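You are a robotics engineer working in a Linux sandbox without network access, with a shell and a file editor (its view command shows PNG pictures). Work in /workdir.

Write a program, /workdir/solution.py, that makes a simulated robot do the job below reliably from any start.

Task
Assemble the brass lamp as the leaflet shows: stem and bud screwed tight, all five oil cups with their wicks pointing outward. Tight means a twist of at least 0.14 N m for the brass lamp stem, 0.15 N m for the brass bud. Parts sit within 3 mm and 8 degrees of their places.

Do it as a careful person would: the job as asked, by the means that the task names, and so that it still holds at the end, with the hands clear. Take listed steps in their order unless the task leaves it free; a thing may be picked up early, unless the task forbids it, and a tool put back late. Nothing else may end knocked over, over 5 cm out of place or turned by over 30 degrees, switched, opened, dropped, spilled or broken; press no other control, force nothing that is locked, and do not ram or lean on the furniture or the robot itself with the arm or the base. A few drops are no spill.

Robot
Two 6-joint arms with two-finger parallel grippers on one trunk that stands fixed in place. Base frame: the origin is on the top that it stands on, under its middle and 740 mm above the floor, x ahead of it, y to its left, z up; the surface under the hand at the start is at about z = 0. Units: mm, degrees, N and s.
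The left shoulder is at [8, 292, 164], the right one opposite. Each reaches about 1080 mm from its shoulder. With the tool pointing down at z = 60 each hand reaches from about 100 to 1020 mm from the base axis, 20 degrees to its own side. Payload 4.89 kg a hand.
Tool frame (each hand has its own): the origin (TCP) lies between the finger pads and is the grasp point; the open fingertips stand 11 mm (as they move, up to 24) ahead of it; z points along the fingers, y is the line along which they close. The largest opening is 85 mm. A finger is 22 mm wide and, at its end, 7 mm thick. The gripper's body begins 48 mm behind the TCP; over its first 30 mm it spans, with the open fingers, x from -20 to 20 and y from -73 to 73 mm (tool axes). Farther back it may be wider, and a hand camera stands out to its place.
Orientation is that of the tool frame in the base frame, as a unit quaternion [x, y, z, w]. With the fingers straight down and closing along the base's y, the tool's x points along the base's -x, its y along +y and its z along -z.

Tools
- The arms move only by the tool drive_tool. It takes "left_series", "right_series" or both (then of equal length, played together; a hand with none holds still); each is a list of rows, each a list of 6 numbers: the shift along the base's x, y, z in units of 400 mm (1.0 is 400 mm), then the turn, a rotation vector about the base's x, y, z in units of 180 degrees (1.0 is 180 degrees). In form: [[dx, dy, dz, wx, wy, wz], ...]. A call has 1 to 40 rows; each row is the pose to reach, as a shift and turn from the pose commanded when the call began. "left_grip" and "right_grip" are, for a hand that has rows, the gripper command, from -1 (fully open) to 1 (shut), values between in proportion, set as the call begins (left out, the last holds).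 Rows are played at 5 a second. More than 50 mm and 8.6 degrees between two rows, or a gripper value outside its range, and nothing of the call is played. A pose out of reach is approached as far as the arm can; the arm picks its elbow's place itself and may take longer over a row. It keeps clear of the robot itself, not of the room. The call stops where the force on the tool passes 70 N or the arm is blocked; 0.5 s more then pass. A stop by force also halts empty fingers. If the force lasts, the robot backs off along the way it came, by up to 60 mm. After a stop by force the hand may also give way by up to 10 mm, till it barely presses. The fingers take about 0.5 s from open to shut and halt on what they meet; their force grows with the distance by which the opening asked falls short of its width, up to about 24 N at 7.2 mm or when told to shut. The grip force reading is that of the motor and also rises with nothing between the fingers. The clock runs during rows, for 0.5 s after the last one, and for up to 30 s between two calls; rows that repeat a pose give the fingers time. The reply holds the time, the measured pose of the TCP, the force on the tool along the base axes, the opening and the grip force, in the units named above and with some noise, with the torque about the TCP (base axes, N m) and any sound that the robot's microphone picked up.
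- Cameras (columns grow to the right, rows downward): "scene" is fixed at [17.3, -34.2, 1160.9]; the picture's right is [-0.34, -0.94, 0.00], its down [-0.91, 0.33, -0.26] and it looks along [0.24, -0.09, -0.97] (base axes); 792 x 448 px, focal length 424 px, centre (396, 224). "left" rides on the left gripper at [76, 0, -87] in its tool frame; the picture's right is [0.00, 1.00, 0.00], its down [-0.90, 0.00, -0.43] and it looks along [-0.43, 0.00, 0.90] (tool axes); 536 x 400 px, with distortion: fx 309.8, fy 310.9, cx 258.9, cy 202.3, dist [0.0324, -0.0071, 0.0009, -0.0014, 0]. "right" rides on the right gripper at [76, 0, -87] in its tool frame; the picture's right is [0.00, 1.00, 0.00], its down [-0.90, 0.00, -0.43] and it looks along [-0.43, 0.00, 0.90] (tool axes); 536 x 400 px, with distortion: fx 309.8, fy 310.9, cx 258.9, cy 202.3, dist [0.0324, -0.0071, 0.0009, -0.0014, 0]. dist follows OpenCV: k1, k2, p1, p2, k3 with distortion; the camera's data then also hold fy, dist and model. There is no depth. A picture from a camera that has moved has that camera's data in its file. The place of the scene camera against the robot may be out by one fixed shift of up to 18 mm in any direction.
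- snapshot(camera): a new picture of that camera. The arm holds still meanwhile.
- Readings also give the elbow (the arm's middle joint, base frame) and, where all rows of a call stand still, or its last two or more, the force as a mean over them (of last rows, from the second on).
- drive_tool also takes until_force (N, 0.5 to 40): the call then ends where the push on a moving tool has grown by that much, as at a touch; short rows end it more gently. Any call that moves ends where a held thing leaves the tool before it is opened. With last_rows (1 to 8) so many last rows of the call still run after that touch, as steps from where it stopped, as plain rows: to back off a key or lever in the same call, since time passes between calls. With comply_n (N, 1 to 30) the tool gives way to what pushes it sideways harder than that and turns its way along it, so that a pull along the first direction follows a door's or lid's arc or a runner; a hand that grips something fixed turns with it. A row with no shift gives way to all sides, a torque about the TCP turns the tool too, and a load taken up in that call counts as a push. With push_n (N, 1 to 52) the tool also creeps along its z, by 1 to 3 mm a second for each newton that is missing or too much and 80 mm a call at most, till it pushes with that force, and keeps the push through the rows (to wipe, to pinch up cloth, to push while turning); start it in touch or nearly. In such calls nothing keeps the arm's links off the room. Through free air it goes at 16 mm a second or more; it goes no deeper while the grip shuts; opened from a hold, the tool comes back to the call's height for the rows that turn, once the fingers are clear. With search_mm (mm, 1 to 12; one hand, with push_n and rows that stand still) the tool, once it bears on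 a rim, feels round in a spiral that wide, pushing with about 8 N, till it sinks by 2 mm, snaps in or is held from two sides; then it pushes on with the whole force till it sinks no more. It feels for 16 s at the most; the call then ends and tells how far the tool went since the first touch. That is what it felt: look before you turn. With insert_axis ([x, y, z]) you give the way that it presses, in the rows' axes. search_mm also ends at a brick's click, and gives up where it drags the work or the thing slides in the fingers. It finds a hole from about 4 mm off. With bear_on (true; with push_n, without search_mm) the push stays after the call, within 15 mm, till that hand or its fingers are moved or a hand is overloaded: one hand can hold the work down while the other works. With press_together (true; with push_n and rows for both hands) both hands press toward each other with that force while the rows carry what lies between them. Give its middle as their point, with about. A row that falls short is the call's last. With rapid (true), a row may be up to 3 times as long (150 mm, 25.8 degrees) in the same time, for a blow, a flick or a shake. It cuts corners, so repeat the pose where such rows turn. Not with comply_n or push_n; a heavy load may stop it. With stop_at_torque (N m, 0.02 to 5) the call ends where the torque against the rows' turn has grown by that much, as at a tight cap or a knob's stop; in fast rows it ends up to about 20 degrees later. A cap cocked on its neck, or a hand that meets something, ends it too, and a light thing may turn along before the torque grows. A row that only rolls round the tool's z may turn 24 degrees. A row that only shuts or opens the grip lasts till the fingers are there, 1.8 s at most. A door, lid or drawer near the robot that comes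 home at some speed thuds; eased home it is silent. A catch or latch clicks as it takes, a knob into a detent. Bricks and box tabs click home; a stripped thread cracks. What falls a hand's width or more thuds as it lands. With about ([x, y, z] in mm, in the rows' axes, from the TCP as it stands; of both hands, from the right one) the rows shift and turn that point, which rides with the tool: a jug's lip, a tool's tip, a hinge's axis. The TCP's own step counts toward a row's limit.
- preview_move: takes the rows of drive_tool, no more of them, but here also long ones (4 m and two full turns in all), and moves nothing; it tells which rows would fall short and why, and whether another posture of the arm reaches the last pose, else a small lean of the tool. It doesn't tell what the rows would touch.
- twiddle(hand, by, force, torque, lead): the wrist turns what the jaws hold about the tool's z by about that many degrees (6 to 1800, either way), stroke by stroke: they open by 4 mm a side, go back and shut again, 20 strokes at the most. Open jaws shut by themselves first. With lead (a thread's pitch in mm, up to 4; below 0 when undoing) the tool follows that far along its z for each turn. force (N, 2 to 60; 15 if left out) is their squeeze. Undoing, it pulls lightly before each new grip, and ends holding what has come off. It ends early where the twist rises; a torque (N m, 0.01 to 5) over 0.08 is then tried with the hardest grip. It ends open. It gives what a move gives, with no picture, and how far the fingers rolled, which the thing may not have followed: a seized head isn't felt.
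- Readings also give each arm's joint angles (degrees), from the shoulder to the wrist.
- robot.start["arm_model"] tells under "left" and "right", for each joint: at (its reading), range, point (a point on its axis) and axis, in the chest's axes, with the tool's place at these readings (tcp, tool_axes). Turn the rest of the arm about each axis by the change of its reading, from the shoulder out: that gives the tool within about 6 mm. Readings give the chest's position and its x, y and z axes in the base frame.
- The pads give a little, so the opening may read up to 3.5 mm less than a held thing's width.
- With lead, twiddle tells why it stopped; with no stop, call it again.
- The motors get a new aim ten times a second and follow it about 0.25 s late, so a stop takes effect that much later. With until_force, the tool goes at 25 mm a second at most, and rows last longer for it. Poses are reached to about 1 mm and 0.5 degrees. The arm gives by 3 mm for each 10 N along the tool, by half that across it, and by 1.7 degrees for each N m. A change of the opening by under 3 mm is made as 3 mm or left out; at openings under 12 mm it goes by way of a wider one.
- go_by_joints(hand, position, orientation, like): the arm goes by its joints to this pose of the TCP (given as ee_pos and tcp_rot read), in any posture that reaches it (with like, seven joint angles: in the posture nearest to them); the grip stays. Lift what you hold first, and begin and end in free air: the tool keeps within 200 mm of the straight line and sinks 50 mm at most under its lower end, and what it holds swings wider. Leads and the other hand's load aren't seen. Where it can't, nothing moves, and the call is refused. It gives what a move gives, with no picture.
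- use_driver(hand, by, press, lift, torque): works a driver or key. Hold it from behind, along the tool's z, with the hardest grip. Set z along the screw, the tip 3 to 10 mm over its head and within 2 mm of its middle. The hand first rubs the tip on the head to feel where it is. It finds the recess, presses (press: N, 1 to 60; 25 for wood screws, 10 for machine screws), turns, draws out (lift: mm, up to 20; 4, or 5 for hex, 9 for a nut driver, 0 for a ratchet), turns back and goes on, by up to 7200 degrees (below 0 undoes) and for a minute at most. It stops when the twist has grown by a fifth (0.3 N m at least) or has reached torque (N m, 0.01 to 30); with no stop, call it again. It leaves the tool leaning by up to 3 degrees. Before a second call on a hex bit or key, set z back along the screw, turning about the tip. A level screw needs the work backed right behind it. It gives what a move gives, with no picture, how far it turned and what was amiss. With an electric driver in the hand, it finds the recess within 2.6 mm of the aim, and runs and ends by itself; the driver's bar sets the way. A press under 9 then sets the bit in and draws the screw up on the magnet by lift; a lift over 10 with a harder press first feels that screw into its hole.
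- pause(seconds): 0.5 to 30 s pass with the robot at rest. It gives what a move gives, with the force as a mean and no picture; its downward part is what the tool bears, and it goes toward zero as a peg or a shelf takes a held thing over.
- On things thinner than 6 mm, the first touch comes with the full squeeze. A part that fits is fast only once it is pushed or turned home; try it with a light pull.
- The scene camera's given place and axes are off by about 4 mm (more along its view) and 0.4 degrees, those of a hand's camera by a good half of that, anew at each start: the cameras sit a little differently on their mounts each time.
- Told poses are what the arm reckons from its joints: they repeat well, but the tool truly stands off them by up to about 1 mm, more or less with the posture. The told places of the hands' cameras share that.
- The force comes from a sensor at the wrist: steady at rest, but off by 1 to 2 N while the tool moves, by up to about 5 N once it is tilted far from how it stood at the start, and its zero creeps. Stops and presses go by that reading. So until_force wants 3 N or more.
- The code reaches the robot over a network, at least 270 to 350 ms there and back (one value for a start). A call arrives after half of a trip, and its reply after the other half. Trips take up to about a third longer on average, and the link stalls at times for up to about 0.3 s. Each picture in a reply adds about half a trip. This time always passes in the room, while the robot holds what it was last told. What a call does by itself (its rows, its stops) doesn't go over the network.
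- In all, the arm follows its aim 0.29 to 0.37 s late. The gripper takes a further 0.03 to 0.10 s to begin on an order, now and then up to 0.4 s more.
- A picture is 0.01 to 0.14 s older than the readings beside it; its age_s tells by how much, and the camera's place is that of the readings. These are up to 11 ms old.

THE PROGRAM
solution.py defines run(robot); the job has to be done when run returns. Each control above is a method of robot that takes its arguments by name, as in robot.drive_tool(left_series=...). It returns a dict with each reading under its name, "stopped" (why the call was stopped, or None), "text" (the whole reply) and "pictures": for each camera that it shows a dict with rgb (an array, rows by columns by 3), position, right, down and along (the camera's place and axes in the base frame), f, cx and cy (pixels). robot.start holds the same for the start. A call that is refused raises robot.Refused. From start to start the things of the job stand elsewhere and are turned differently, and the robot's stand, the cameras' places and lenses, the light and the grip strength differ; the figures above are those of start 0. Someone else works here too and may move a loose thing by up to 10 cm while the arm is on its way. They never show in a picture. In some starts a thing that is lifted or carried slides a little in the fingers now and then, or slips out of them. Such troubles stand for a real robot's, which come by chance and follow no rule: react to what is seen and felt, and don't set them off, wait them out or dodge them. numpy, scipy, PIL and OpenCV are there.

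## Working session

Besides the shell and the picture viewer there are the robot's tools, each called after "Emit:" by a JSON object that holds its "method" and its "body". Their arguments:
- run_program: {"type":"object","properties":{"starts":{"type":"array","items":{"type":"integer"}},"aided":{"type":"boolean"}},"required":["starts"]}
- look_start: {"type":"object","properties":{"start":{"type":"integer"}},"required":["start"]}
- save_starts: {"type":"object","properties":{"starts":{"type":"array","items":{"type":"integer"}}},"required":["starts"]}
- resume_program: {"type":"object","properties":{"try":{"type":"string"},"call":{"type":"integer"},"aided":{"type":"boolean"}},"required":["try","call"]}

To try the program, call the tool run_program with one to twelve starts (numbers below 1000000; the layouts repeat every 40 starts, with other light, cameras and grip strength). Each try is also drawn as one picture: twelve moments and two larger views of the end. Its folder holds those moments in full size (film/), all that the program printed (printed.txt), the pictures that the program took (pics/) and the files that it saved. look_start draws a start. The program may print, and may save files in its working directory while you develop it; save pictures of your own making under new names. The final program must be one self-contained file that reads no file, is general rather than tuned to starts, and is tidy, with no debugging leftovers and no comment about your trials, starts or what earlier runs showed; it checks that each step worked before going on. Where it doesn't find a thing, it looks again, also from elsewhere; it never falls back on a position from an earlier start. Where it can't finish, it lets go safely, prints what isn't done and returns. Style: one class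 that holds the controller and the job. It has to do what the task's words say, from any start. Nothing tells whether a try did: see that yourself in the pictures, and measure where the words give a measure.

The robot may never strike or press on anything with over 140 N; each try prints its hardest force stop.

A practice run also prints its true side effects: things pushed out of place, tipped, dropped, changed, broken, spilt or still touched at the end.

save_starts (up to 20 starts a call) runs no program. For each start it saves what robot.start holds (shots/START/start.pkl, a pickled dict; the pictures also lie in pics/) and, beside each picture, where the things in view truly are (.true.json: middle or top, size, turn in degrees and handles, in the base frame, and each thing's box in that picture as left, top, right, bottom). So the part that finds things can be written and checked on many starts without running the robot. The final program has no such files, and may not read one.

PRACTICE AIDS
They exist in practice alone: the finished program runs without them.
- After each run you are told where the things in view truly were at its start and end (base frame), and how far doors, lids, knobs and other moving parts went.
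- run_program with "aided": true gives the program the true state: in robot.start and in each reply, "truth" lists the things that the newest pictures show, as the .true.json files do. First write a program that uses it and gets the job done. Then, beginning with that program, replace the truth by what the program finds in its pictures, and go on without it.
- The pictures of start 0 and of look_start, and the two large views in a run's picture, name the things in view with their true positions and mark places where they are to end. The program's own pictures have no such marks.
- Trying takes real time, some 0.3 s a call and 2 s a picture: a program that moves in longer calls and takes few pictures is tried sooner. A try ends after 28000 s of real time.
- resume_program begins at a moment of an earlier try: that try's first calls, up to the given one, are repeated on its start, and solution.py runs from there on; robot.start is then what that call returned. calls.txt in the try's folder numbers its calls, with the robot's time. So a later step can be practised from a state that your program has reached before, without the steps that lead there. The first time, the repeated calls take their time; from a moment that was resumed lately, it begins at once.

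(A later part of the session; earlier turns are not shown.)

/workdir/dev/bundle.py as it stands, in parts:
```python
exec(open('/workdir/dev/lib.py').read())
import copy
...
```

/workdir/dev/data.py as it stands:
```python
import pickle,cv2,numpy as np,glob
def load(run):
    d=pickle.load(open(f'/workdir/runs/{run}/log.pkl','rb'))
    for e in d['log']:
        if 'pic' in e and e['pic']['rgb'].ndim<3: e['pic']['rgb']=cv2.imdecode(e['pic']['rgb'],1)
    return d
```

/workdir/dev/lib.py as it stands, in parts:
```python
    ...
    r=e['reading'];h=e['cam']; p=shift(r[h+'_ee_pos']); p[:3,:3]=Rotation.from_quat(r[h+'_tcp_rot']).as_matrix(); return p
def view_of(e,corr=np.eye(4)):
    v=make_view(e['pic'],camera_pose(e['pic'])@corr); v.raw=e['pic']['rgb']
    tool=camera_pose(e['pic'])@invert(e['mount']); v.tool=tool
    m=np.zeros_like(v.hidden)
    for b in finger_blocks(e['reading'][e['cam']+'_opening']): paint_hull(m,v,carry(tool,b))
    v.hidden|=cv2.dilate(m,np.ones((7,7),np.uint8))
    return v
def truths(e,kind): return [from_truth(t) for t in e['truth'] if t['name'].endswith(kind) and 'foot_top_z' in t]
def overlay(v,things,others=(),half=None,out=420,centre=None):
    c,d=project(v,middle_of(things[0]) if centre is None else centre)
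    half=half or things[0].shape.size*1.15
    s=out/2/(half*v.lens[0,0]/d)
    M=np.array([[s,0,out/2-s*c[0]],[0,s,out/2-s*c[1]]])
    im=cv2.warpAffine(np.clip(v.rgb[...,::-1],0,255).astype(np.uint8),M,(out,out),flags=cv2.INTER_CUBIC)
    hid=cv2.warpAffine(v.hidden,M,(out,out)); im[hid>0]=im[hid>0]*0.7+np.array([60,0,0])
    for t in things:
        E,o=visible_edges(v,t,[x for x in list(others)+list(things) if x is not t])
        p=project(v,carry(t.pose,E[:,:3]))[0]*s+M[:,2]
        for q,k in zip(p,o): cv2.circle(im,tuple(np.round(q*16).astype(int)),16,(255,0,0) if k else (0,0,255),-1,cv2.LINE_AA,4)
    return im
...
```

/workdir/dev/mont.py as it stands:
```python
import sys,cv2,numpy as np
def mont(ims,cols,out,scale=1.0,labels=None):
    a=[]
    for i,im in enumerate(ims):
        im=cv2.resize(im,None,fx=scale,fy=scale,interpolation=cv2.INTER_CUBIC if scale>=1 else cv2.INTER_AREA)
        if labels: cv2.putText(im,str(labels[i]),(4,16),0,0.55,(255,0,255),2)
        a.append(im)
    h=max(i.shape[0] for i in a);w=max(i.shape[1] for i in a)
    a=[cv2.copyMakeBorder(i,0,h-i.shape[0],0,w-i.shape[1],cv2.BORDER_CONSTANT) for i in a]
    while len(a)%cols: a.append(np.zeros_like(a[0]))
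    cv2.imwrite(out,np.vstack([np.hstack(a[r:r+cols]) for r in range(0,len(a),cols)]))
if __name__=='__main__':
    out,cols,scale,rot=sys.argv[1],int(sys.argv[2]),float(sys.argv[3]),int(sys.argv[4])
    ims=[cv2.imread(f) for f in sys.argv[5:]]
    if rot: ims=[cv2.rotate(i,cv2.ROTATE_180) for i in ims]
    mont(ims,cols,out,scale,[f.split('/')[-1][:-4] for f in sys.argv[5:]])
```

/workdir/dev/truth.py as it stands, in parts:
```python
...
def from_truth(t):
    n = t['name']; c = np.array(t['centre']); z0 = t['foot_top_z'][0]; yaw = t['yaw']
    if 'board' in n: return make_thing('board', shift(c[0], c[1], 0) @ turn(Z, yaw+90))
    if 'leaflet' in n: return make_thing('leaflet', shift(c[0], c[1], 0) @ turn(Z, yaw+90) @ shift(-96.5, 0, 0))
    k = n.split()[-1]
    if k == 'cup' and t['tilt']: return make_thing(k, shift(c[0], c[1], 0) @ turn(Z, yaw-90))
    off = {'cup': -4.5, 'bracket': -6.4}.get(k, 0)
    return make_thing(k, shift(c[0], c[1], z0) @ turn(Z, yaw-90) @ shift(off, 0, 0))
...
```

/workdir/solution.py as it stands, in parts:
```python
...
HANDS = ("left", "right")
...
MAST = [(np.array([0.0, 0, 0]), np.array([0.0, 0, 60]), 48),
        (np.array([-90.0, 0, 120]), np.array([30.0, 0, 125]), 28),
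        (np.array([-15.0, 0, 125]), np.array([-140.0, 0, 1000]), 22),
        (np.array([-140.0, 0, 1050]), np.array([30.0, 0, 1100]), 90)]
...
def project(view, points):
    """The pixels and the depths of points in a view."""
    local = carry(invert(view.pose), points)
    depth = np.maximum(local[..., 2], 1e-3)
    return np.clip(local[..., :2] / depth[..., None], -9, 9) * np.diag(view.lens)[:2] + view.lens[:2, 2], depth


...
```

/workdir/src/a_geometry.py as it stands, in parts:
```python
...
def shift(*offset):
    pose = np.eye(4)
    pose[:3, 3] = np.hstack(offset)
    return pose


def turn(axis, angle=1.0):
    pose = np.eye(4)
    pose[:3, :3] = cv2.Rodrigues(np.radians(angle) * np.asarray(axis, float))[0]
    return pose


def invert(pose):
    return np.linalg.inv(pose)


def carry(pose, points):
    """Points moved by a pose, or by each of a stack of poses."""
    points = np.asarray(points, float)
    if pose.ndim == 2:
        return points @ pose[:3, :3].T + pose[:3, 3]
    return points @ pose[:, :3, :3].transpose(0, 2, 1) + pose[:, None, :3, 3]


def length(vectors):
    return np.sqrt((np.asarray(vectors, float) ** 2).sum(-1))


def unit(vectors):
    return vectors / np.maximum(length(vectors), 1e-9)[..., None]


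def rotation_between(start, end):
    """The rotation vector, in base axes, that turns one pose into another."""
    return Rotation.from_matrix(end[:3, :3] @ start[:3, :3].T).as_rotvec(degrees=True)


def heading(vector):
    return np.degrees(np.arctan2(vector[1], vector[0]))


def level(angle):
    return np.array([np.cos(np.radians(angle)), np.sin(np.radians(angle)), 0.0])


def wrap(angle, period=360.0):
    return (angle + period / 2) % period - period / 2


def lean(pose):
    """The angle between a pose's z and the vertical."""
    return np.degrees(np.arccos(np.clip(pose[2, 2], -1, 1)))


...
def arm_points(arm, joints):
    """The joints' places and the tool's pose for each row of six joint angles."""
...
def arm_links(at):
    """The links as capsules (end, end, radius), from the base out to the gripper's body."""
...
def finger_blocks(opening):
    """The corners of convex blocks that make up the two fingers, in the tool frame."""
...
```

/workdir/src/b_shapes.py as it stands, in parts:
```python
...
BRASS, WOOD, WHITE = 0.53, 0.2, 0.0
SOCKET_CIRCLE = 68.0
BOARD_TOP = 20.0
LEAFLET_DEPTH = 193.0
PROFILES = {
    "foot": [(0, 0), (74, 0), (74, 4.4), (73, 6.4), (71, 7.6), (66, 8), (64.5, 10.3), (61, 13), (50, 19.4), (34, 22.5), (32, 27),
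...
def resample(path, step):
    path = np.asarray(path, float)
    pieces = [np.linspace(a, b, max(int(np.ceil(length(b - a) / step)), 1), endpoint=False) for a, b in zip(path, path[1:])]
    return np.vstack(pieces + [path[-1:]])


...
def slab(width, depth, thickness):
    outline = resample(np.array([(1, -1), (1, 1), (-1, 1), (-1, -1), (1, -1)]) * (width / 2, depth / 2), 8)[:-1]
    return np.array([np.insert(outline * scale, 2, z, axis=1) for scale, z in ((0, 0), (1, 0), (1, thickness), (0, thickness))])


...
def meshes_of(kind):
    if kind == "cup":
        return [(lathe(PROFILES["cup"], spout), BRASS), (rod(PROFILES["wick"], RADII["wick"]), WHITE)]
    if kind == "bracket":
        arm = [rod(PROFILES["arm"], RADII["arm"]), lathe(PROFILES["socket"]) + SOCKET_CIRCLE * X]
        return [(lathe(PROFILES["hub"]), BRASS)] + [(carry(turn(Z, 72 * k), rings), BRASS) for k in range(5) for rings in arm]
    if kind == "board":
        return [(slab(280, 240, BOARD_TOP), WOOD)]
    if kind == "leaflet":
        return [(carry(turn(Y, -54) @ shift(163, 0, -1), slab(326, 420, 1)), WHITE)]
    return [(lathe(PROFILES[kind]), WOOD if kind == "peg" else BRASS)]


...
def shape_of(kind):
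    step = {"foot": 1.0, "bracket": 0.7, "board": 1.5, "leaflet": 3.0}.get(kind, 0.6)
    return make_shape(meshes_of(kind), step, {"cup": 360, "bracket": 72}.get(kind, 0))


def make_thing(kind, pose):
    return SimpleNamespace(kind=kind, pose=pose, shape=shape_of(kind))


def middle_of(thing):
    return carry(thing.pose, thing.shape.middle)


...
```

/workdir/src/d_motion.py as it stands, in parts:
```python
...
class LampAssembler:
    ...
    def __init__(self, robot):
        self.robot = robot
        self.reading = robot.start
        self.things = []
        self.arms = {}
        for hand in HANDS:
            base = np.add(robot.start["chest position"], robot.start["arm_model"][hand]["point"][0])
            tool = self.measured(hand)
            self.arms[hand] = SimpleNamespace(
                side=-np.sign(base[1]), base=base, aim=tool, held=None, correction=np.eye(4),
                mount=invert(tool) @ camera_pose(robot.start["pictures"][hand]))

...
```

View /workdir/pics/m2.png

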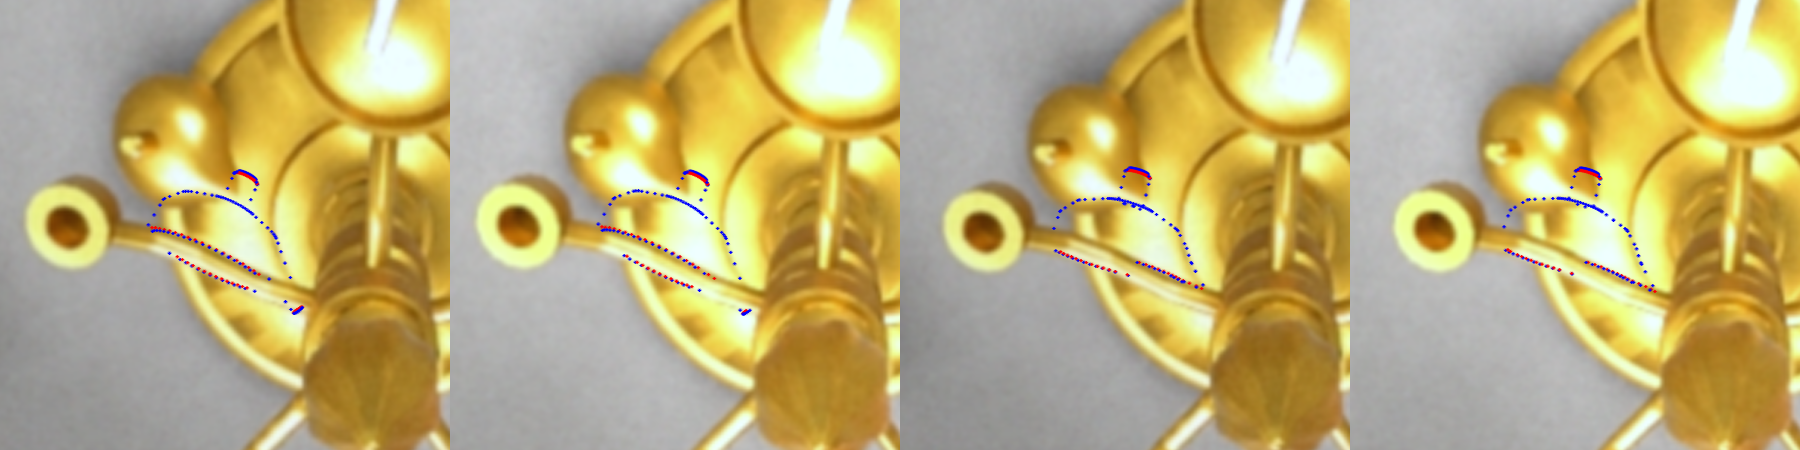

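```bash
cd /workdir && cat > src/c_vision.py <<'E'
# ---------------------------------------------------------------- pictures

FAR = 1e4


def camera_pose(picture):
    pose = shift(picture["position"])
    pose[:3, :3] = Rotation.from_matrix(np.stack([picture[axis] for axis in ("right", "down", "along")], 1)).as_matrix()
    return pose


def grown(image, pixels):
    return cv2.dilate(image.astype(np.uint8) if image.dtype == bool else image, np.ones((2 * pixels + 1,) * 2, np.uint8))


def make_view(picture, pose, slack):
    """A picture without lens distortion and colour cast; its camera's pose may be out by the slack."""
    lens = np.array([[picture["f"], 0, picture["cx"]], [0, picture.get("fy", picture["f"]), picture["cy"]], [0, 0, 1]])
    rgb = cv2.undistort(np.asarray(picture["rgb"], np.float32), lens, np.array(picture.get("dist", [0.0] * 5)))
    rgb = cv2.GaussianBlur(rgb, (0, 0), 0.6) + 4
    greys = rgb[(rgb.min(2) > 0.78 * rgb.max(2)) & (rgb.min(2) > 50) & (rgb.max(2) < 235)]
    glare = (rgb[..., 0] > 245) & (rgb[..., 1] > 235)
    if len(greys):
        rgb /= np.median(greys / greys.mean(1, keepdims=True), 0)
    yellow = (rgb[..., 1] - rgb[..., 2]) / (rgb[..., 0] + 8)
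    hidden = np.ones(yellow.shape, np.uint8)
    hidden[9:-9, 12:-12] = 0
    return SimpleNamespace(pose=pose, slack=slack, lens=lens, rgb=rgb, yellow=yellow, hidden=hidden, maps=[],
                           brassy=grown((yellow > 0.33) | glare, 2), nearest=np.full(yellow.shape, FAR, np.float32))


def altered(record, **changes):
    return SimpleNamespace(**{**vars(record), **changes})


def project(view, points):
    """The pixels and the depths of points in a view."""
    local = carry(invert(view.pose), points)
    depth = np.maximum(local[..., 2], 1e-3)
    return np.clip(local[..., :2] / depth[..., None], -9, 9) * np.diag(view.lens)[:2] + view.lens[:2, 2], depth


def pixel_values(image, pixels, outside=0):
    index = np.round(pixels).astype(int)
    within = np.clip(index, 0, np.array(image.shape[1::-1]) - 1)
    return np.where((index == within).all(-1), image[within[..., 1], within[..., 0]], outside)


def shows(view, points):
    """Which points a view would show, as far as it is known what stands in the way."""
    pixels, depth = project(view, points)
    return (pixel_values(view.hidden, pixels, 1) == 0) & (depth > 30) & (depth < pixel_values(view.nearest, pixels) + 2)


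def hide(view, blocks):
    """Marks the pixels behind convex blocks as hidden."""
    mask = np.zeros_like(view.hidden)
    for block in blocks:
        pixels, depth = project(view, block)
        if (depth > 15).sum() > 2:
            cv2.fillConvexPoly(mask, cv2.convexHull(np.round(pixels[depth > 15]).astype(np.int32)), 1)
    view.hidden |= grown(mask, 3)


def depth_map(view, thing):
    """The depth of a thing in squares of some pixels, drawn back by one square, and the squares' size."""
    pixels, depth = project(view, carry(thing.pose, thing.shape.skin))
    square = max(1.3 * thing.shape.step * view.lens[0, 0] / max(depth.min(), 0.5 * np.median(depth), 60), 1)
    size = np.ceil(np.array(view.hidden.shape) / square).astype(int) + 1
    cells = np.round(pixels / square).astype(int)
    within = (cells[:, 0] >= 0) & (cells[:, 0] < size[1]) & (cells[:, 1] >= 0) & (cells[:, 1] < size[0])
    nearest = np.full(size.prod(), FAR, np.float32)
    np.minimum.at(nearest, cells[within] @ (1, size[1]), depth[within].astype(np.float32))
    return grown(nearest.reshape(size), 1), square


def visible_edges(view, thing):
    """The rows of a thing's edges that show in a view, with a last column that marks those on an outline."""
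    edges = thing.shape.edges
    sight = carry(invert(thing.pose), view.pose[:3, 3]) - edges[:, :3]
    first, second = (edges[:, 6:9] * sight).sum(1) > 0, (edges[:, 9:12] * sight).sum(1) > 0
    crease = first & ((edges[:, 6:9] * edges[:, 9:12]).sum(1) < 0.75)
    edges = np.column_stack([edges, first != second])[(first != second) | crease]
    points = carry(thing.pose, edges[:, :3])
    shown = shows(view, points)
    if thing.shape.colour == BRASS:
        (pixels, depth), (nearest, square) = project(view, points), depth_map(view, thing)
        shown &= depth < pixel_values(nearest, pixels / square) + 0.6
    return edges[shown]


def screened(view, known):
    """A view that knows how deep the known things lie and leaves the brass edges among them aside."""
    view = altered(view, maps=[], nearest=view.nearest.copy(), brass_known=np.zeros(view.hidden.shape, bool))
    known = [thing for thing in known if shows(view, carry(thing.pose, thing.shape.points[::7])).any()]
    for thing in known:
        nearest, square = depth_map(view, thing)
        nearest = cv2.warpAffine(nearest, square * np.eye(2, 3), view.hidden.shape[::-1], flags=cv2.INTER_NEAREST)
        view.nearest = np.minimum(view.nearest, nearest)
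        view.brass_known |= (nearest < FAR) & (thing.shape.colour != WOOD)
    lines = np.zeros_like(view.hidden)
    for thing in known:
        if thing.shape.colour == BRASS:
            edges = visible_edges(view, thing)
            ends = [project(view, carry(thing.pose, edges[:, :3] + side * edges[:, 3:6]))[0] for side in (-0.5, 0.5)]
            cv2.polylines(lines, np.round(np.stack(ends, 1)).astype(np.int32), False, 1, 3)
    view.hidden = view.hidden | lines
    return view


# ---------------------------------------------------------------- fitting edges

def clearness(contrast, fading):
    """How much an edge counts: most where the yellow fades across it as it should."""
    contrast = np.maximum(contrast - 0.5, 0)
    return contrast / (contrast + 4) * np.clip(0.55 + 8 * fading, 0.15, 1)


def seek_edges(view, thing, edges, reach):
    """Looks across each of a thing's edges for one in the picture.

    Gives the edges' places, the directions of the search, how far along them the picture's edges lie, how
    clear those are, the edges' lengths as seen and the size of a pixel there.
    """
    points = carry(thing.pose, edges[:, :3])
    along, outward = edges[:, 3:6] @ thing.pose[:3, :3].T, (edges[:, 6:9] + edges[:, 9:12]) @ thing.pose[:3, :3].T
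    across = np.cross(along, unit(points - view.pose[:3, 3]))
    lengths = length(across)
    across = unit(across) * np.where((across * outward).sum(1) < 0, -1, 1)[:, None]
    pixels = project(view, points)[0]
    tangent = unit(project(view, points + 0.1 * along)[0] - pixels)
    normal = tangent[:, ::-1] * (1, -1)
    scale = ((project(view, points + 0.1 * across)[0] - pixels) * normal).sum(1) * 10
    normal, scale = normal * np.sign(scale)[:, None], np.maximum(np.abs(scale), 1e-3)
    reach = max(reach, 1.2 / np.median(scale))
    half = int(2 * reach * np.median(scale)) + 5
    steps = np.arange(-half, half + 1) / 2
    grid = (pixels[:, None, None] + steps[:, None, None] * normal[:, None, None]
            + np.array([-1.5, 0, 1.5])[:, None] * tangent[:, None, None]).astype(np.float32)
    rgb, yellow = (cv2.remap(image, grid.reshape(len(grid), -1, 2), None, cv2.INTER_LINEAR).reshape(*grid.shape[:3], -1)
                   for image in (view.rgb, view.yellow))
    strength = length((rgb[:, 2:] - rgb[:, :-2]).mean(2))
    askew = length(rgb[:, 1:-1, 2] - rgb[:, 1:-1, 0]) / 3
    fading = (yellow[:, :-2] - yellow[:, 2:]).mean((2, 3)) * (np.where(edges[:, 12] == WHITE, -1, 1) * edges[:, 13])[:, None]
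    clear = clearness(strength - 1.5 * askew - ndimage.minimum_filter1d(strength, 11), fading)
    before, peak, after = strength[:, :-2], strength[:, 1:-1], strength[:, 2:]
    offsets = (steps[2:-2] + 0.25 * (after - before) / np.maximum(2 * peak - before - after, 1e-3)) / scale[:, None]
    clear = clear[:, 1:-1] * (peak >= before) * (peak > after) * (pixel_values(view.hidden, grid[:, 2:-2, 1], 1) == 0)
    best = np.arange(len(points)), (clear * np.exp(-(offsets / reach) ** 2)).argmax(1)
    offset, clear = np.clip(offsets[best], -2 * reach, 2 * reach), clear[best]
    return SimpleNamespace(points=points, across=across, offset=offset, lengths=lengths,
                           weight=lengths * clear / (1 + (ROBUST * offset / reach) ** 2) ** 2 / reach ** 2,
                           agreed=lengths @ (clear * np.exp(-(offset / np.maximum(0.8, 1 / scale)) ** 2)))


ROBUST = 2.5


def brass_share(thing, views):
    """How much of a part's outline is filled with brass or its glare."""
    points = carry(thing.pose, thing.shape.points)
    filled = np.hstack([pixel_values(view.brassy, project(view, points[shows(view, points)])[0]) for view in views])
    return filled.sum() / max(len(filled), 1)


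def small_move(twist, about):
    return shift(about + twist[3:]) @ turn(twist[:3]) @ shift(-about)


FREE = (30, 30, 30, 30, 30, 30)
UPRIGHT = (0.2, 0.2, 30, 30, 30, 30)


def fit(thing, views, doubt=FREE, reaches=(3, 2, 1.5, 1, 1, 1), expected=None, mount=None):
    """The thing moved so that its edges lie on those in the views, with the quality and the evidence of that fit.

    Doubt tells how far its pose may be from the expected one, as three angles and three lengths; mount, if
    given, tells the same of the camera's seat on the hand.
    """
    thing, views = make_thing(thing.kind, thing.pose), [altered(view) for view in views]
    stiffness = np.hstack([doubt, mount or [1e-3] * 6] + [[view.slack] * 3 for view in views]) ** -2.0
    moved = np.zeros(len(stiffness))
    if expected is not None:
        moved[:6] = *rotation_between(expected, thing.pose), *(middle_of(thing) - carry(expected, thing.shape.middle))
    for count, reach in enumerate(reaches):
        if count % 2 == 0:
            shown = [visible_edges(view, thing) for view in views]
        matrix, vector, agreed, extent = np.diag(stiffness), -stiffness * moved, 0, 1e-6
        for k, (view, edges) in enumerate(zip(views, shown)):
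            if len(edges):
                found = seek_edges(view, thing, edges, reach)
                slopes = np.zeros((len(edges), len(moved)))
                slopes[:, :3] = np.radians(np.cross(found.points - middle_of(thing), found.across))
                slopes[:, 3:6], slopes[:, 12 + 3 * k:15 + 3 * k] = found.across, -found.across
                slopes[:, 6:9] = np.radians(np.cross(found.across, found.points - view.pose[:3, 3])) @ view.pose[:3, :3]
                slopes[:, 9:12] = -found.across @ view.pose[:3, :3]
                matrix += slopes.T @ (slopes * found.weight[:, None])
                vector += slopes.T @ (found.weight * found.offset)
                agreed, extent = agreed + found.agreed, extent + found.lengths.sum()
        step = np.linalg.solve(matrix, vector)
        moved += step
        thing.pose = small_move(step[:6], middle_of(thing)) @ thing.pose
        for view, offset in zip(views, step[12:].reshape(-1, 3)):
            view.pose = shift(offset) @ view.pose @ small_move(step[6:12], np.zeros(3))
    thing.quality = agreed / extent * (brass_share(thing, views) if thing.shape.colour == BRASS else 1)
    thing.evidence = (thing.quality - 0.16) * extent / len(views) - (stiffness * moved ** 2)[:6].sum() / 4
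    thing.mount_error, thing.views = small_move(moved[6:12], np.zeros(3)), views
    return thing


# ---------------------------------------------------------------- recognising parts

def all_directions(count):
    height, angle = np.linspace(1, -1, count), np.arange(count) * np.pi * (3 - 5 ** 0.5)
    return np.stack([np.sqrt(1 - height ** 2) * np.cos(angle), np.sqrt(1 - height ** 2) * np.sin(angle), height], 1)


def tipped_to(direction):
    """The shortest turn that takes z into a direction."""
    return turn(unit(np.cross(Z, direction) + 1e-6 * X), np.degrees(np.arccos(np.clip(direction[2], -1, 1))))


SIGHTS = all_directions(300)
CHANCE = 0.3


@functools.cache
def attitudes(kind):
    """The ways a part may lie, each with its middle above the origin and its lowest point at height 0."""
    shape = shape_of(kind)
    count, spins = {"foot": (1, 1), "cup": (200, 24), "bracket": (400, 9)}.get(kind, (600, 1))
    poses = np.array([tipped_to(direction) @ turn(Z, shape.spin * k / spins) @ shift(-shape.middle)
                      for direction in all_directions(count) for k in range(spins)])
    poses[:, 2, 3] = -(poses[:, 2, :3] @ shape.points.T).min(1)
    return poses


@functools.cache
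def aspect(kind, sight):
    """Edges, spread evenly, that show from one of the SIGHTS, each with the length it stands for."""
    thing = make_thing(kind, np.eye(4))
    view = SimpleNamespace(pose=shift(thing.shape.middle + 220 * SIGHTS[sight]) @ tipped_to(-SIGHTS[sight]),
                           lens=np.array([[300.0, 0, 150], [0, 300, 150], [0, 0, 1]]),
                           hidden=np.zeros((300, 300)), nearest=np.full((300, 300), FAR))
    edges = visible_edges(view, thing)
    along = np.cumsum(length(np.cross(edges[:, 3:6], SIGHTS[sight])))
    share = along[-1] / 90
    return np.column_stack([edges[np.searchsorted(along, (np.arange(90) + 0.5) * share)], np.full(90, share)])


def edge_maps(view):
    """How clear the edges of a view are: as outlines that face 16 ways, and as creases that face 8 ways."""
    if not view.maps:
        colour, yellow = (np.stack([cv2.Sobel(image, cv2.CV_32F, *order, scale=1 / 8) for order in ((1, 0), (0, 1))], -1)
                          for image in (view.rgb, view.yellow))
        normals = np.array([level(22.5 * k)[:2] for k in range(8)], np.float32)
        strength = [np.linalg.norm(colour @ normal, axis=-1) for normal in normals]
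        contrast = [strength[k] - strength[k - 4] + grown(-strength[k], 2) for k in range(8)]
        view.maps += [np.where(view.hidden, CHANCE, clearness(contrast[k], side * (yellow @ normals[k]))).astype(np.float32)
                      for side in (-1, 1, 0) for k in range(8)]
    return view.maps


def match(view, kind, poses, shifts, cell):
    """The evidence in a view for each pose of a part under each of the shifts, to within about a cell."""
    middles = carry(poses, [shape_of(kind).middle])[:, 0]
    sights = np.einsum("hji,hj->hi", poses[:, :3, :3], view.pose[:3, 3] - middles)
    edges = np.array([aspect(kind, sight) for sight in (sights @ SIGHTS.T).argmax(1)])
    along, outward = edges[..., 3:6], edges[..., 6:9] + edges[..., 9:12]
    pixels, ahead, beside = (project(view, carry(poses, edges[..., :3] + 0.1 * offset))[0] for offset in (0, along, outward))
    normal = (ahead - pixels)[..., ::-1] * (1, -1)
    normal *= np.where((((beside - pixels) * normal).sum(-1) > 0) == (edges[..., 12] != WHITE), 1, -1)[..., None]
    facing = np.round(np.arctan2(normal[..., 1], normal[..., 0]) * 8 / np.pi).astype(int) % 16
    facing = np.where(edges[..., 13] > 0, facing, 16 + facing % 8)
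    centre, depth = project(view, middles.mean(0))
    pitch = max(cell * view.lens[0, 0] / depth, 1.5)
    offsets, moves = (np.clip(np.round((places - centre) / pitch), -70, 70).astype(int)
                      for places in (pixels, project(view, middles.mean(0) + shifts)[0]))
    half = np.abs(offsets).max() + np.abs(moves).max()
    side = 2 * half + 1
    to_picture = np.column_stack([pitch * np.eye(2), centre - half * pitch])
    blocked = view.nearest < depth - shape_of(kind).size
    lattice = np.array([cv2.warpAffine(np.where(blocked, 0, (grown(image, int(0.55 * pitch)) + grown(image, int(1.1 * pitch))) / 2 - CHANCE),
                                       to_picture, (side, side), flags=cv2.INTER_NEAREST | cv2.WARP_INVERSE_MAP)
                        for image in edge_maps(view)]).ravel()
    used, column = np.unique(facing * side ** 2 + (offsets + half) @ (1, side), return_inverse=True)
    moves, move_of = np.unique(moves @ (1, side), return_inverse=True)
    picks = sparse.csr_matrix((edges[..., 14].astype(np.float32).ravel(), column.ravel(), np.arange(len(poses) + 1) * 90))
    return (picks @ lattice[used[:, None] + moves])[:, move_of]


def search(kind, views, poses, shifts, cell, tries, doubt=FREE, expected=None):
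    """The best fit that comes of the most promising among the poses and shifts."""
    shape = shape_of(kind)
    scores = sum(match(view, kind, poses, shifts, cell) for view in views)
    poses = poses.copy()
    poses[:, :3, 3] += shifts[scores.argmax(1)]
    poses = poses[np.argsort(-scores.max(1))]
    marks = carry(poses, [shape.middle + 25 * offset for offset in (Z, -Z, X * (shape.spin > 0))])
    fits = [] if expected is None else [fit(make_thing(kind, expected), views, doubt)]
    while len(fits) < tries and len(poses):
        fits.append(fit(make_thing(kind, poses[0]), views, doubt, cell * np.array([1.6, 1.3, 1, 0.8, 0.6, 0.5]), expected))
        apart = length(marks - marks[0]).max(1) > 3 * cell
        poses, marks = poses[apart], marks[apart]
    fits.sort(key=lambda thing: -thing.evidence)
    DBG[:] = [round(f.evidence) for f in fits]
    return max([fit(thing, views, doubt, expected=expected) for thing in fits[:3]] + fits[:1], key=lambda thing: thing.evidence)


DBG = []


def grid(*axes):
    return np.stack(np.meshgrid(*axes, indexing="ij"), -1).reshape(-1, len(axes))


def recognise(kind, views, spot, span, floors):
    """The best fit of a part that lies anyhow within a span of a spot, with its lowest point between two heights."""
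    cell = max(shape_of(kind).size / 16, 2.0)
    sideways, half = np.arange(-span, span + cell / 2, cell), np.ptp(floors) / 2
    shifts = grid(sideways, sideways, np.linspace(-half, half, int(half / cell * 1.4) + 2))
    best = search(kind, views, shift(spot[:2], np.mean(floors)) @ attitudes(kind), shifts, cell, 10)
    if lean(best.pose) < 4:
        standing = invert(tipped_to(best.pose[:3, 2])) @ shift(-middle_of(best)) @ best.pose
        standing = fit(make_thing(kind, shift(middle_of(best)) @ standing), views, UPRIGHT, (1.5, 1, 1, 1))
        if standing.evidence > 0.85 * best.evidence:
            return standing
    return best


def track(thing, views, doubt):
    """The best fit of a part that is about where it was; doubt is three angles and three lengths."""
    twists = np.random.default_rng(0).normal(size=(1500, 6)) * doubt * np.linspace(0, 1.3, 1500)[:, None] ** 0.5
    poses = np.array([small_move(twist, middle_of(thing)) @ thing.pose for twist in twists])
    cell = max(thing.shape.size / 30, 1.5)
    shifts = grid(*[np.array([-2, -1, 0, 1, 2]) * min(cell, spread / 2) for spread in doubt[3:]])
    return search(thing.kind, views, poses, shifts, cell, 7, doubt, thing.pose)


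# ---------------------------------------------------------------- looking the table over

def find_flat(kind, views, count):
    """The boards or the leaflet: where their outline runs between their own colour and another."""
    if kind == "board":
        images = [np.clip(1.5 - np.abs(view.yellow - WOOD) / 0.08, 0, 1) for view in views]
        frame, sizes, yaws = shift(0, 0, BOARD_TOP), BOARD_SIZE, np.arange(0, 180, 7.5)
    else:
        images = [2.5 * np.log(view.rgb[..., 2] + 10) * (view.yellow < 0.1) for view in views]
        frame, sizes, yaws = LEAFLET_FACE, LEAFLET_SIZE, np.arange(-30, 31, 5)
    square = resample([(1, -1), (1, 1), (-1, 1), (-1, -1), (1, -1)], 0.3)[:-1]
    rings = carry(frame, np.insert([square * (np.array(sizes) / 2 + margin) for margin in (-16, 16)], 2, 0, axis=2))
    poses = np.array([shift(x, y, 0) @ turn(Z, yaw) for x, y, yaw in grid(np.arange(100, 700, 20), np.arange(-640, 650, 20), yaws)])
    inner, outer = carry(poses, rings[0]), carry(poses, rings[1])
    contrast, seen = 0, 0.5
    for view, image in zip(views, images):
        inside, outside = (pixel_values(np.where(view.hidden | (image == 0) * (kind != "board"), np.nan, image), project(view, points)[0], np.nan)
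                           for points in (inner, outer))
        contrast, seen = contrast + np.nan_to_num(np.clip(inside - outside, -1, 1)), seen + np.isfinite(inside - outside)
    scores, found = (contrast / seen).mean(1), []
    while len(found) < count and scores.max() > 0.2:
        pose = poses[scores.argmax()]
        DBG.append(round(scores.max(), 2))
        found.append(fit(make_thing(kind, pose), views, (0.1, 0.1, 9, 30, 30, 0.3), (20, 20, 14, 14, 9, 9, 5, 5, 3, 3)))
        scores[length(poses[:, :3, 3] - pose[:3, 3]) < 220] = 0
    return found


def brass_spots(views):
    """The places on the table where several views show brass that nothing known explains, the largest first."""
    axes = np.arange(-150, 800, 6), np.arange(-800, 800, 6), np.array([10, 20, 30, 42])
    cells, yes, no = grid(*axes), 0, 0
    for view in views:
        pixels = project(view, cells)[0]
        seen = shows(view, cells) & (pixel_values(grown(view.brass_known, 5), pixels) == 0)
        yes = yes + (seen & (pixel_values(grown(view.yellow > 0.36, 1), pixels) > 0))
        no = no + (seen & (pixel_values(view.brassy, pixels) == 0))
    filled = ((yes >= 2) & (no <= yes / 4)).reshape(*map(len, axes))
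    labels, count = ndimage.label(ndimage.binary_dilation(filled, np.ones((3, 3, 7))))
    members = sorted((cells[((labels == label) & filled).ravel()] for label in range(1, count + 1)), key=len, reverse=True)
    return [(points.mean(0), len(points)) for points in members if len(points) >= 5]
E
python3 - <<'E'
s=open('/workdir/src/b_shapes.py').read()
s=s.replace('''BOARD_TOP = 20.0
LEAFLET_DEPTH = 193.0
''','''BOARD_SIZE, BOARD_TOP = (280, 240), 20.0
LEAFLET_SIZE, LEAFLET_DEPTH = (326, 420), 193.0
LEAFLET_FACE = turn(Y, -54) @ shift(LEAFLET_SIZE[0] / 2, 0, 0)
''').replace("slab(280, 240, BOARD_TOP)","slab(*BOARD_SIZE, BOARD_TOP)").replace("carry(turn(Y, -54) @ shift(163, 0, -1), slab(326, 420, 1))","carry(LEAFLET_FACE, slab(*LEAFLET_SIZE, 1))")
open('/workdir/src/b_shapes.py','w').write(s)
s=open('/workdir/dev/lib.py').read()
a=s.index('def view_of'); b=s.index('def truths')
s=s[:a]+'''ARMS={h:SimpleNamespace(side=-np.sign(y),base=np.array([60.1,y,163.9])) for h,y in(('left',420),('right',-420))}
BALL=all_directions(20)
def view_of(e,corr=None):
    v=make_view(e['pic'],camera_pose(e['pic'])@(np.eye(4) if corr is None else corr),3 if corr is None else 0.5); v.raw=e['pic']['rgb']
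    tool=camera_pose(e['pic'])@invert(e['mount']); v.tool=tool
    links=list(MAST)
    for h in HANDS:
        l=arm_links(arm_points(ARMS[h],np.delete(e['reading'][h+'_joint angles'],2)))
        links+=l[:6] if h==e['cam'] else l
    hide(v,[carry(tool,b) for b in finger_blocks(e['reading'][e['cam']+'_opening'])]+[np.vstack([a+r*BALL,b+r*BALL]) for a,b,r in links])
    return v
'''+s[b:]
s=s.replace("E,o=visible_edges(v,t,[x for x in list(others)+list(things) if x is not t])","E=visible_edges(v,t); o=E[:,-1]")
open('/workdir/dev/lib.py','w').write(s)
E
cat > /tmp/t5.py <<'E'
exec(open('/workdir/dev/lib.py').read())
for run in sys.argv[1:]:
    d=load(run); L=d['log']
    V=[view_of(e) for e in L if e['tag']=='over']
    TT=[t for e in L[:4] if e['truth'] for t in e['truth'] if 'foot_top_z' in t and ('brass' in t['name'] or 'board' in t['name'])] if run[:3]=='013' else d['truth']
    TR=[from_truth(t) for t in TT]
    def err(f):
        c=[t for t in TR if t.kind==f.kind]
        t=min(c,key=lambda t:length(t.pose[:3,3]-f.pose[:3,3]))
        return 'd%s dyaw %.1f lean %.0f q %.2f e %.0f'%(np.round(f.pose[:3,3]-t.pose[:3,3],1),wrap(heading(f.pose[:3,0])-heading(t.pose[:3,0]),180 if f.kind=='board' else f.shape.spin or (360 if f.kind=='leaflet' else 1e-3)),lean(f.pose),f.quality,f.evidence)
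    t0=time.time(); DBG.clear(); known=find_flat('board',V,2)+find_flat('leaflet',V,1)
    print(run,len(V),DBG,'%.1fs'%(time.time()-t0))
    for f in known: print('  ',f.kind,err(f))
    missing=['foot','bracket','stem','bud']+['cup']*5; bad=[]
    while missing:
        t0=time.time()
        S=[screened(v,known) for v in V]
        sp=[s for s in brass_spots(S) if not any(length(s[0]-b)<20 for b in bad)]
        if not sp: break
        p,n=sp[0]; t1=time.time()
        probe=p+20*BALL+15*Z
        W=sorted(S,key=lambda v:-shows(v,probe).mean()/length(v.pose[:3,3]-p))[:3]; W=[v for v in W if shows(v,probe).mean()>0.5]
        fs=[recognise(k,W,p,max(20,shape_of(k).size*0.4),(-2,24)) for k in dict.fromkeys(missing)]
        f=max(fs,key=lambda f:f.evidence)
        print('  ',np.round(p),n,len(sp),len(W),f.kind,err(f),[round(x.evidence) for x in fs],'%.1f %.1fs'%(t1-t0,time.time()-t1),flush=True)
        if f.evidence>10: known.append(f); missing.remove(f.kind)
        else: bad.append(p)
    print('  missing',missing)
E
(python3 /tmp/t5.py 012_start2 012_start8 > /tmp/o1 2>&1 & python3 /tmp/t5.py 012_start17 013_start9 013_start28; wait; cat /tmp/o1)
```

```text
012_start17 8 [np.float64(0.84), np.float64(0.8), np.float64(0.38)] 4.2s
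   board d[-0.3  0.9  0. ] dyaw -0.1 lean 0 q 0.60 e 261
   board d[-1.2 -0.3  0. ] dyaw 0.5 lean 0 q 0.66 e 258
   leaflet d[2.2 0.4 0.1] dyaw -0.3 lean 0 q 0.47 e 117
   [277. -17.  25.] 1542 10 3 foot d[ 0.2 -0.6  5.9] dyaw 0.0 lean 1 q 0.32 e 239 [239, -69, 9, 0, 18] 1.6 53.5s
   [355. 288.  30.] 232 9 3 bracket d[-0.7 -0.1 -2. ] dyaw -0.1 lean 1 q 0.25 e 113 [113, -21, 19, 1] 2.6 22.4s
   [ 519. -268.   25.] 156 7 3 cup d[-2.6 -4.7  8.6] dyaw -7.4 lean 16 q 0.37 e 99 [13, 24, 99] 3.8 16.0s
   [ 160. -352.   24.] 122 6 2 cup d[15.6 -7.4 -5.6] dyaw -10.1 lean 47 q 0.29 e 58 [8, 20, 58] 3.4 9.3s
   [ 330. -283.   32.] 120 5 3 cup d[-2.9  1.3  5.1] dyaw 0.4 lean 0 q 0.33 e 84 [8, 16, 84] 3.7 13.2s
   [ 163. -255.   24.] 99 4 2 cup d[15.  -1.9 -9.8] dyaw 8.6 lean 46 q 0.34 e 72 [6, 21, 72] 1.6 8.1s
   [207. 236.  31.] 92 3 3 stem d[-0.7 -1.  -5.5] dyaw 0.0 lean 0 q 0.31 e 66 [66, 8, 9] 2.9 13.8s
   [ 322. -146.   21.] 92 2 3 cup d[  1.6 -12.   -0.2] dyaw 20.1 lean 47 q 0.28 e 57 [23, 57] 3.8 8.2s
   [225. 346.  30.] 57 1 3 bud d[  0.2   0.7 -11.4] dyaw -0.0 lean 6 q 0.54 e 40 [40] 5.0 2.2s
  missing []
013_start9 4 [np.float64(0.76), np.float64(0.74), np.float64(0.36)] 4.4s
   board d[-3.9  0.8 -0.1] dyaw 0.3 lean 0 q 0.63 e 392
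   board d[-0.2 -0.9 -0. ] dyaw -0.1 lean 0 q 0.62 e 373
012_start2 8 [np.float64(0.8), np.float64(0.73), np.float64(0.44)] 4.3s
   board d[ 1.7  1.2 -0. ] dyaw 0.7 lean 0 q 0.63 e 257
   board d[ 3.2 -1.6  0. ] dyaw 0.3 lean 0 q 0.50 e 190
   leaflet d[4.4 1.7 0.1] dyaw -0.2 lean 0 q 0.39 e 93
   [249. -18.  25.] 1720 8 3 foot d[ 1.5 -0.4 -1.8] dyaw 0.0 lean 1 q 0.36 e 281 [281, -70, -25, 0, 4] 2.9 55.8s
   [320. 265.  30.] 285 7 3 bracket d[ 0.3  1.8 -1. ] dyaw 2.1 lean 5 q 0.23 e 90 [90, -4, 37, 8] 1.9 22.5s
   [ 248. -176.   24.] 147 6 3 cup d[ 2.  -2.1 -0.2] dyaw -0.1 lean 0 q 0.36 e 99 [-17, 12, 99] 3.5 16.0s
   [ 400. -129.   25.] 130 5 3 cup d[ 4.  -6.8 -9.7] dyaw 3.1 lean 11 q 0.35 e 93 [0, 17, 93] 2.4 12.8s
   [ 282. -297.   32.] 124 4 3 cup d[ 1.5 -1.1  4.7] dyaw 0.8 lean 0 q 0.36 e 95 [-1, 17, 95] 3.9 13.5s
   [ 298. -453.   23.] 99 3 3 cup d[11.4  9.   1.8] dyaw 12.6 lean 48 q 0.26 e 34 [-34, 15, 34] 3.3 12.6s
   [179. 217.  31.] 89 2 2 stem d[ 0.3  2.5 -2.2] dyaw 0.0 lean 0 q 0.36 e 108 [108, 17, 10] 3.5 8.9s
   [195. 322.  32.] 52 1 2 bud d[-1.8 11.2  9.1] dyaw -0.0 lean 34 q 0.49 e 52 [52, 6] 3.7 7.6s
  missing ['cup']
012_start8 8 [np.float64(0.81), np.float64(0.79), np.float64(0.32)] 4.3s
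   board d[ 0.9  0.1 -0.1] dyaw 0.1 lean 0 q 0.49 e 209
   board d[ 0.5  0.3 -0.1] dyaw 0.4 lean 0 q 0.58 e 248
   leaflet d[1.1 1.8 0.1] dyaw -0.4 lean 0 q 0.43 e 106
   [307. -15.  24.] 1634 9 3 foot d[ 1.8  0.7 -3. ] dyaw -0.0 lean 1 q 0.37 e 307 [307, -66, -28, 3, 21] 1.4 11.2s
   [343. 263.  30.] 254 8 3 bracket d[-2.  -0.4 -3. ] dyaw 0.2 lean 0 q 0.24 e 99 [99, -20, 38, -2] 0.6 9.4s
   [ 603. -308.   22.] 143 6 3 cup d[-2.4  5.  -3.4] dyaw -1.6 lean 18 q 0.27 e 50 [8, 18, 50] 0.8 6.1s
   [ 326. -311.   31.] 126 5 3 cup d[-3.4  2.6  3.2] dyaw -4.0 lean 11 q 0.33 e 77 [2, 12, 77] 0.8 6.1s
   [ 165. -324.   23.] 100 4 2 cup d[  1.7 -15.3  -9.3] dyaw -7.5 lean 48 q 0.25 e 46 [0, 11, 46] 0.9 4.1s
   [ 329. -467.   22.] 84 3 3 cup d[12.7  2.6 -7.6] dyaw -20.7 lean 47 q 0.24 e 28 [-25, 13, 28] 1.1 4.3s
   [235. 173.  31.] 83 2 3 stem d[-0.4  0.5 -0.4] dyaw -0.0 lean 0 q 0.29 e 68 [68, 10, 1] 1.0 4.7s
   [215. 282.  31.] 58 1 3 bud d[ 0.1  1.8 -3. ] dyaw 0.0 lean 1 q 0.43 e 45 [45, -2] 0.9 4.4s
  missing ['cup']Traceback (most recent call last):
  File "/tmp/t5.py", line 13, in <module>
    for f in known: print('  ',f.kind,err(f))
                                      ~~~^^^
  File "/tmp/t5.py", line 9, in err
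    t=min(c,key=lambda t:length(t.pose[:3,3]-f.pose[:3,3]))
ValueError: min() iterable argument is empty
```

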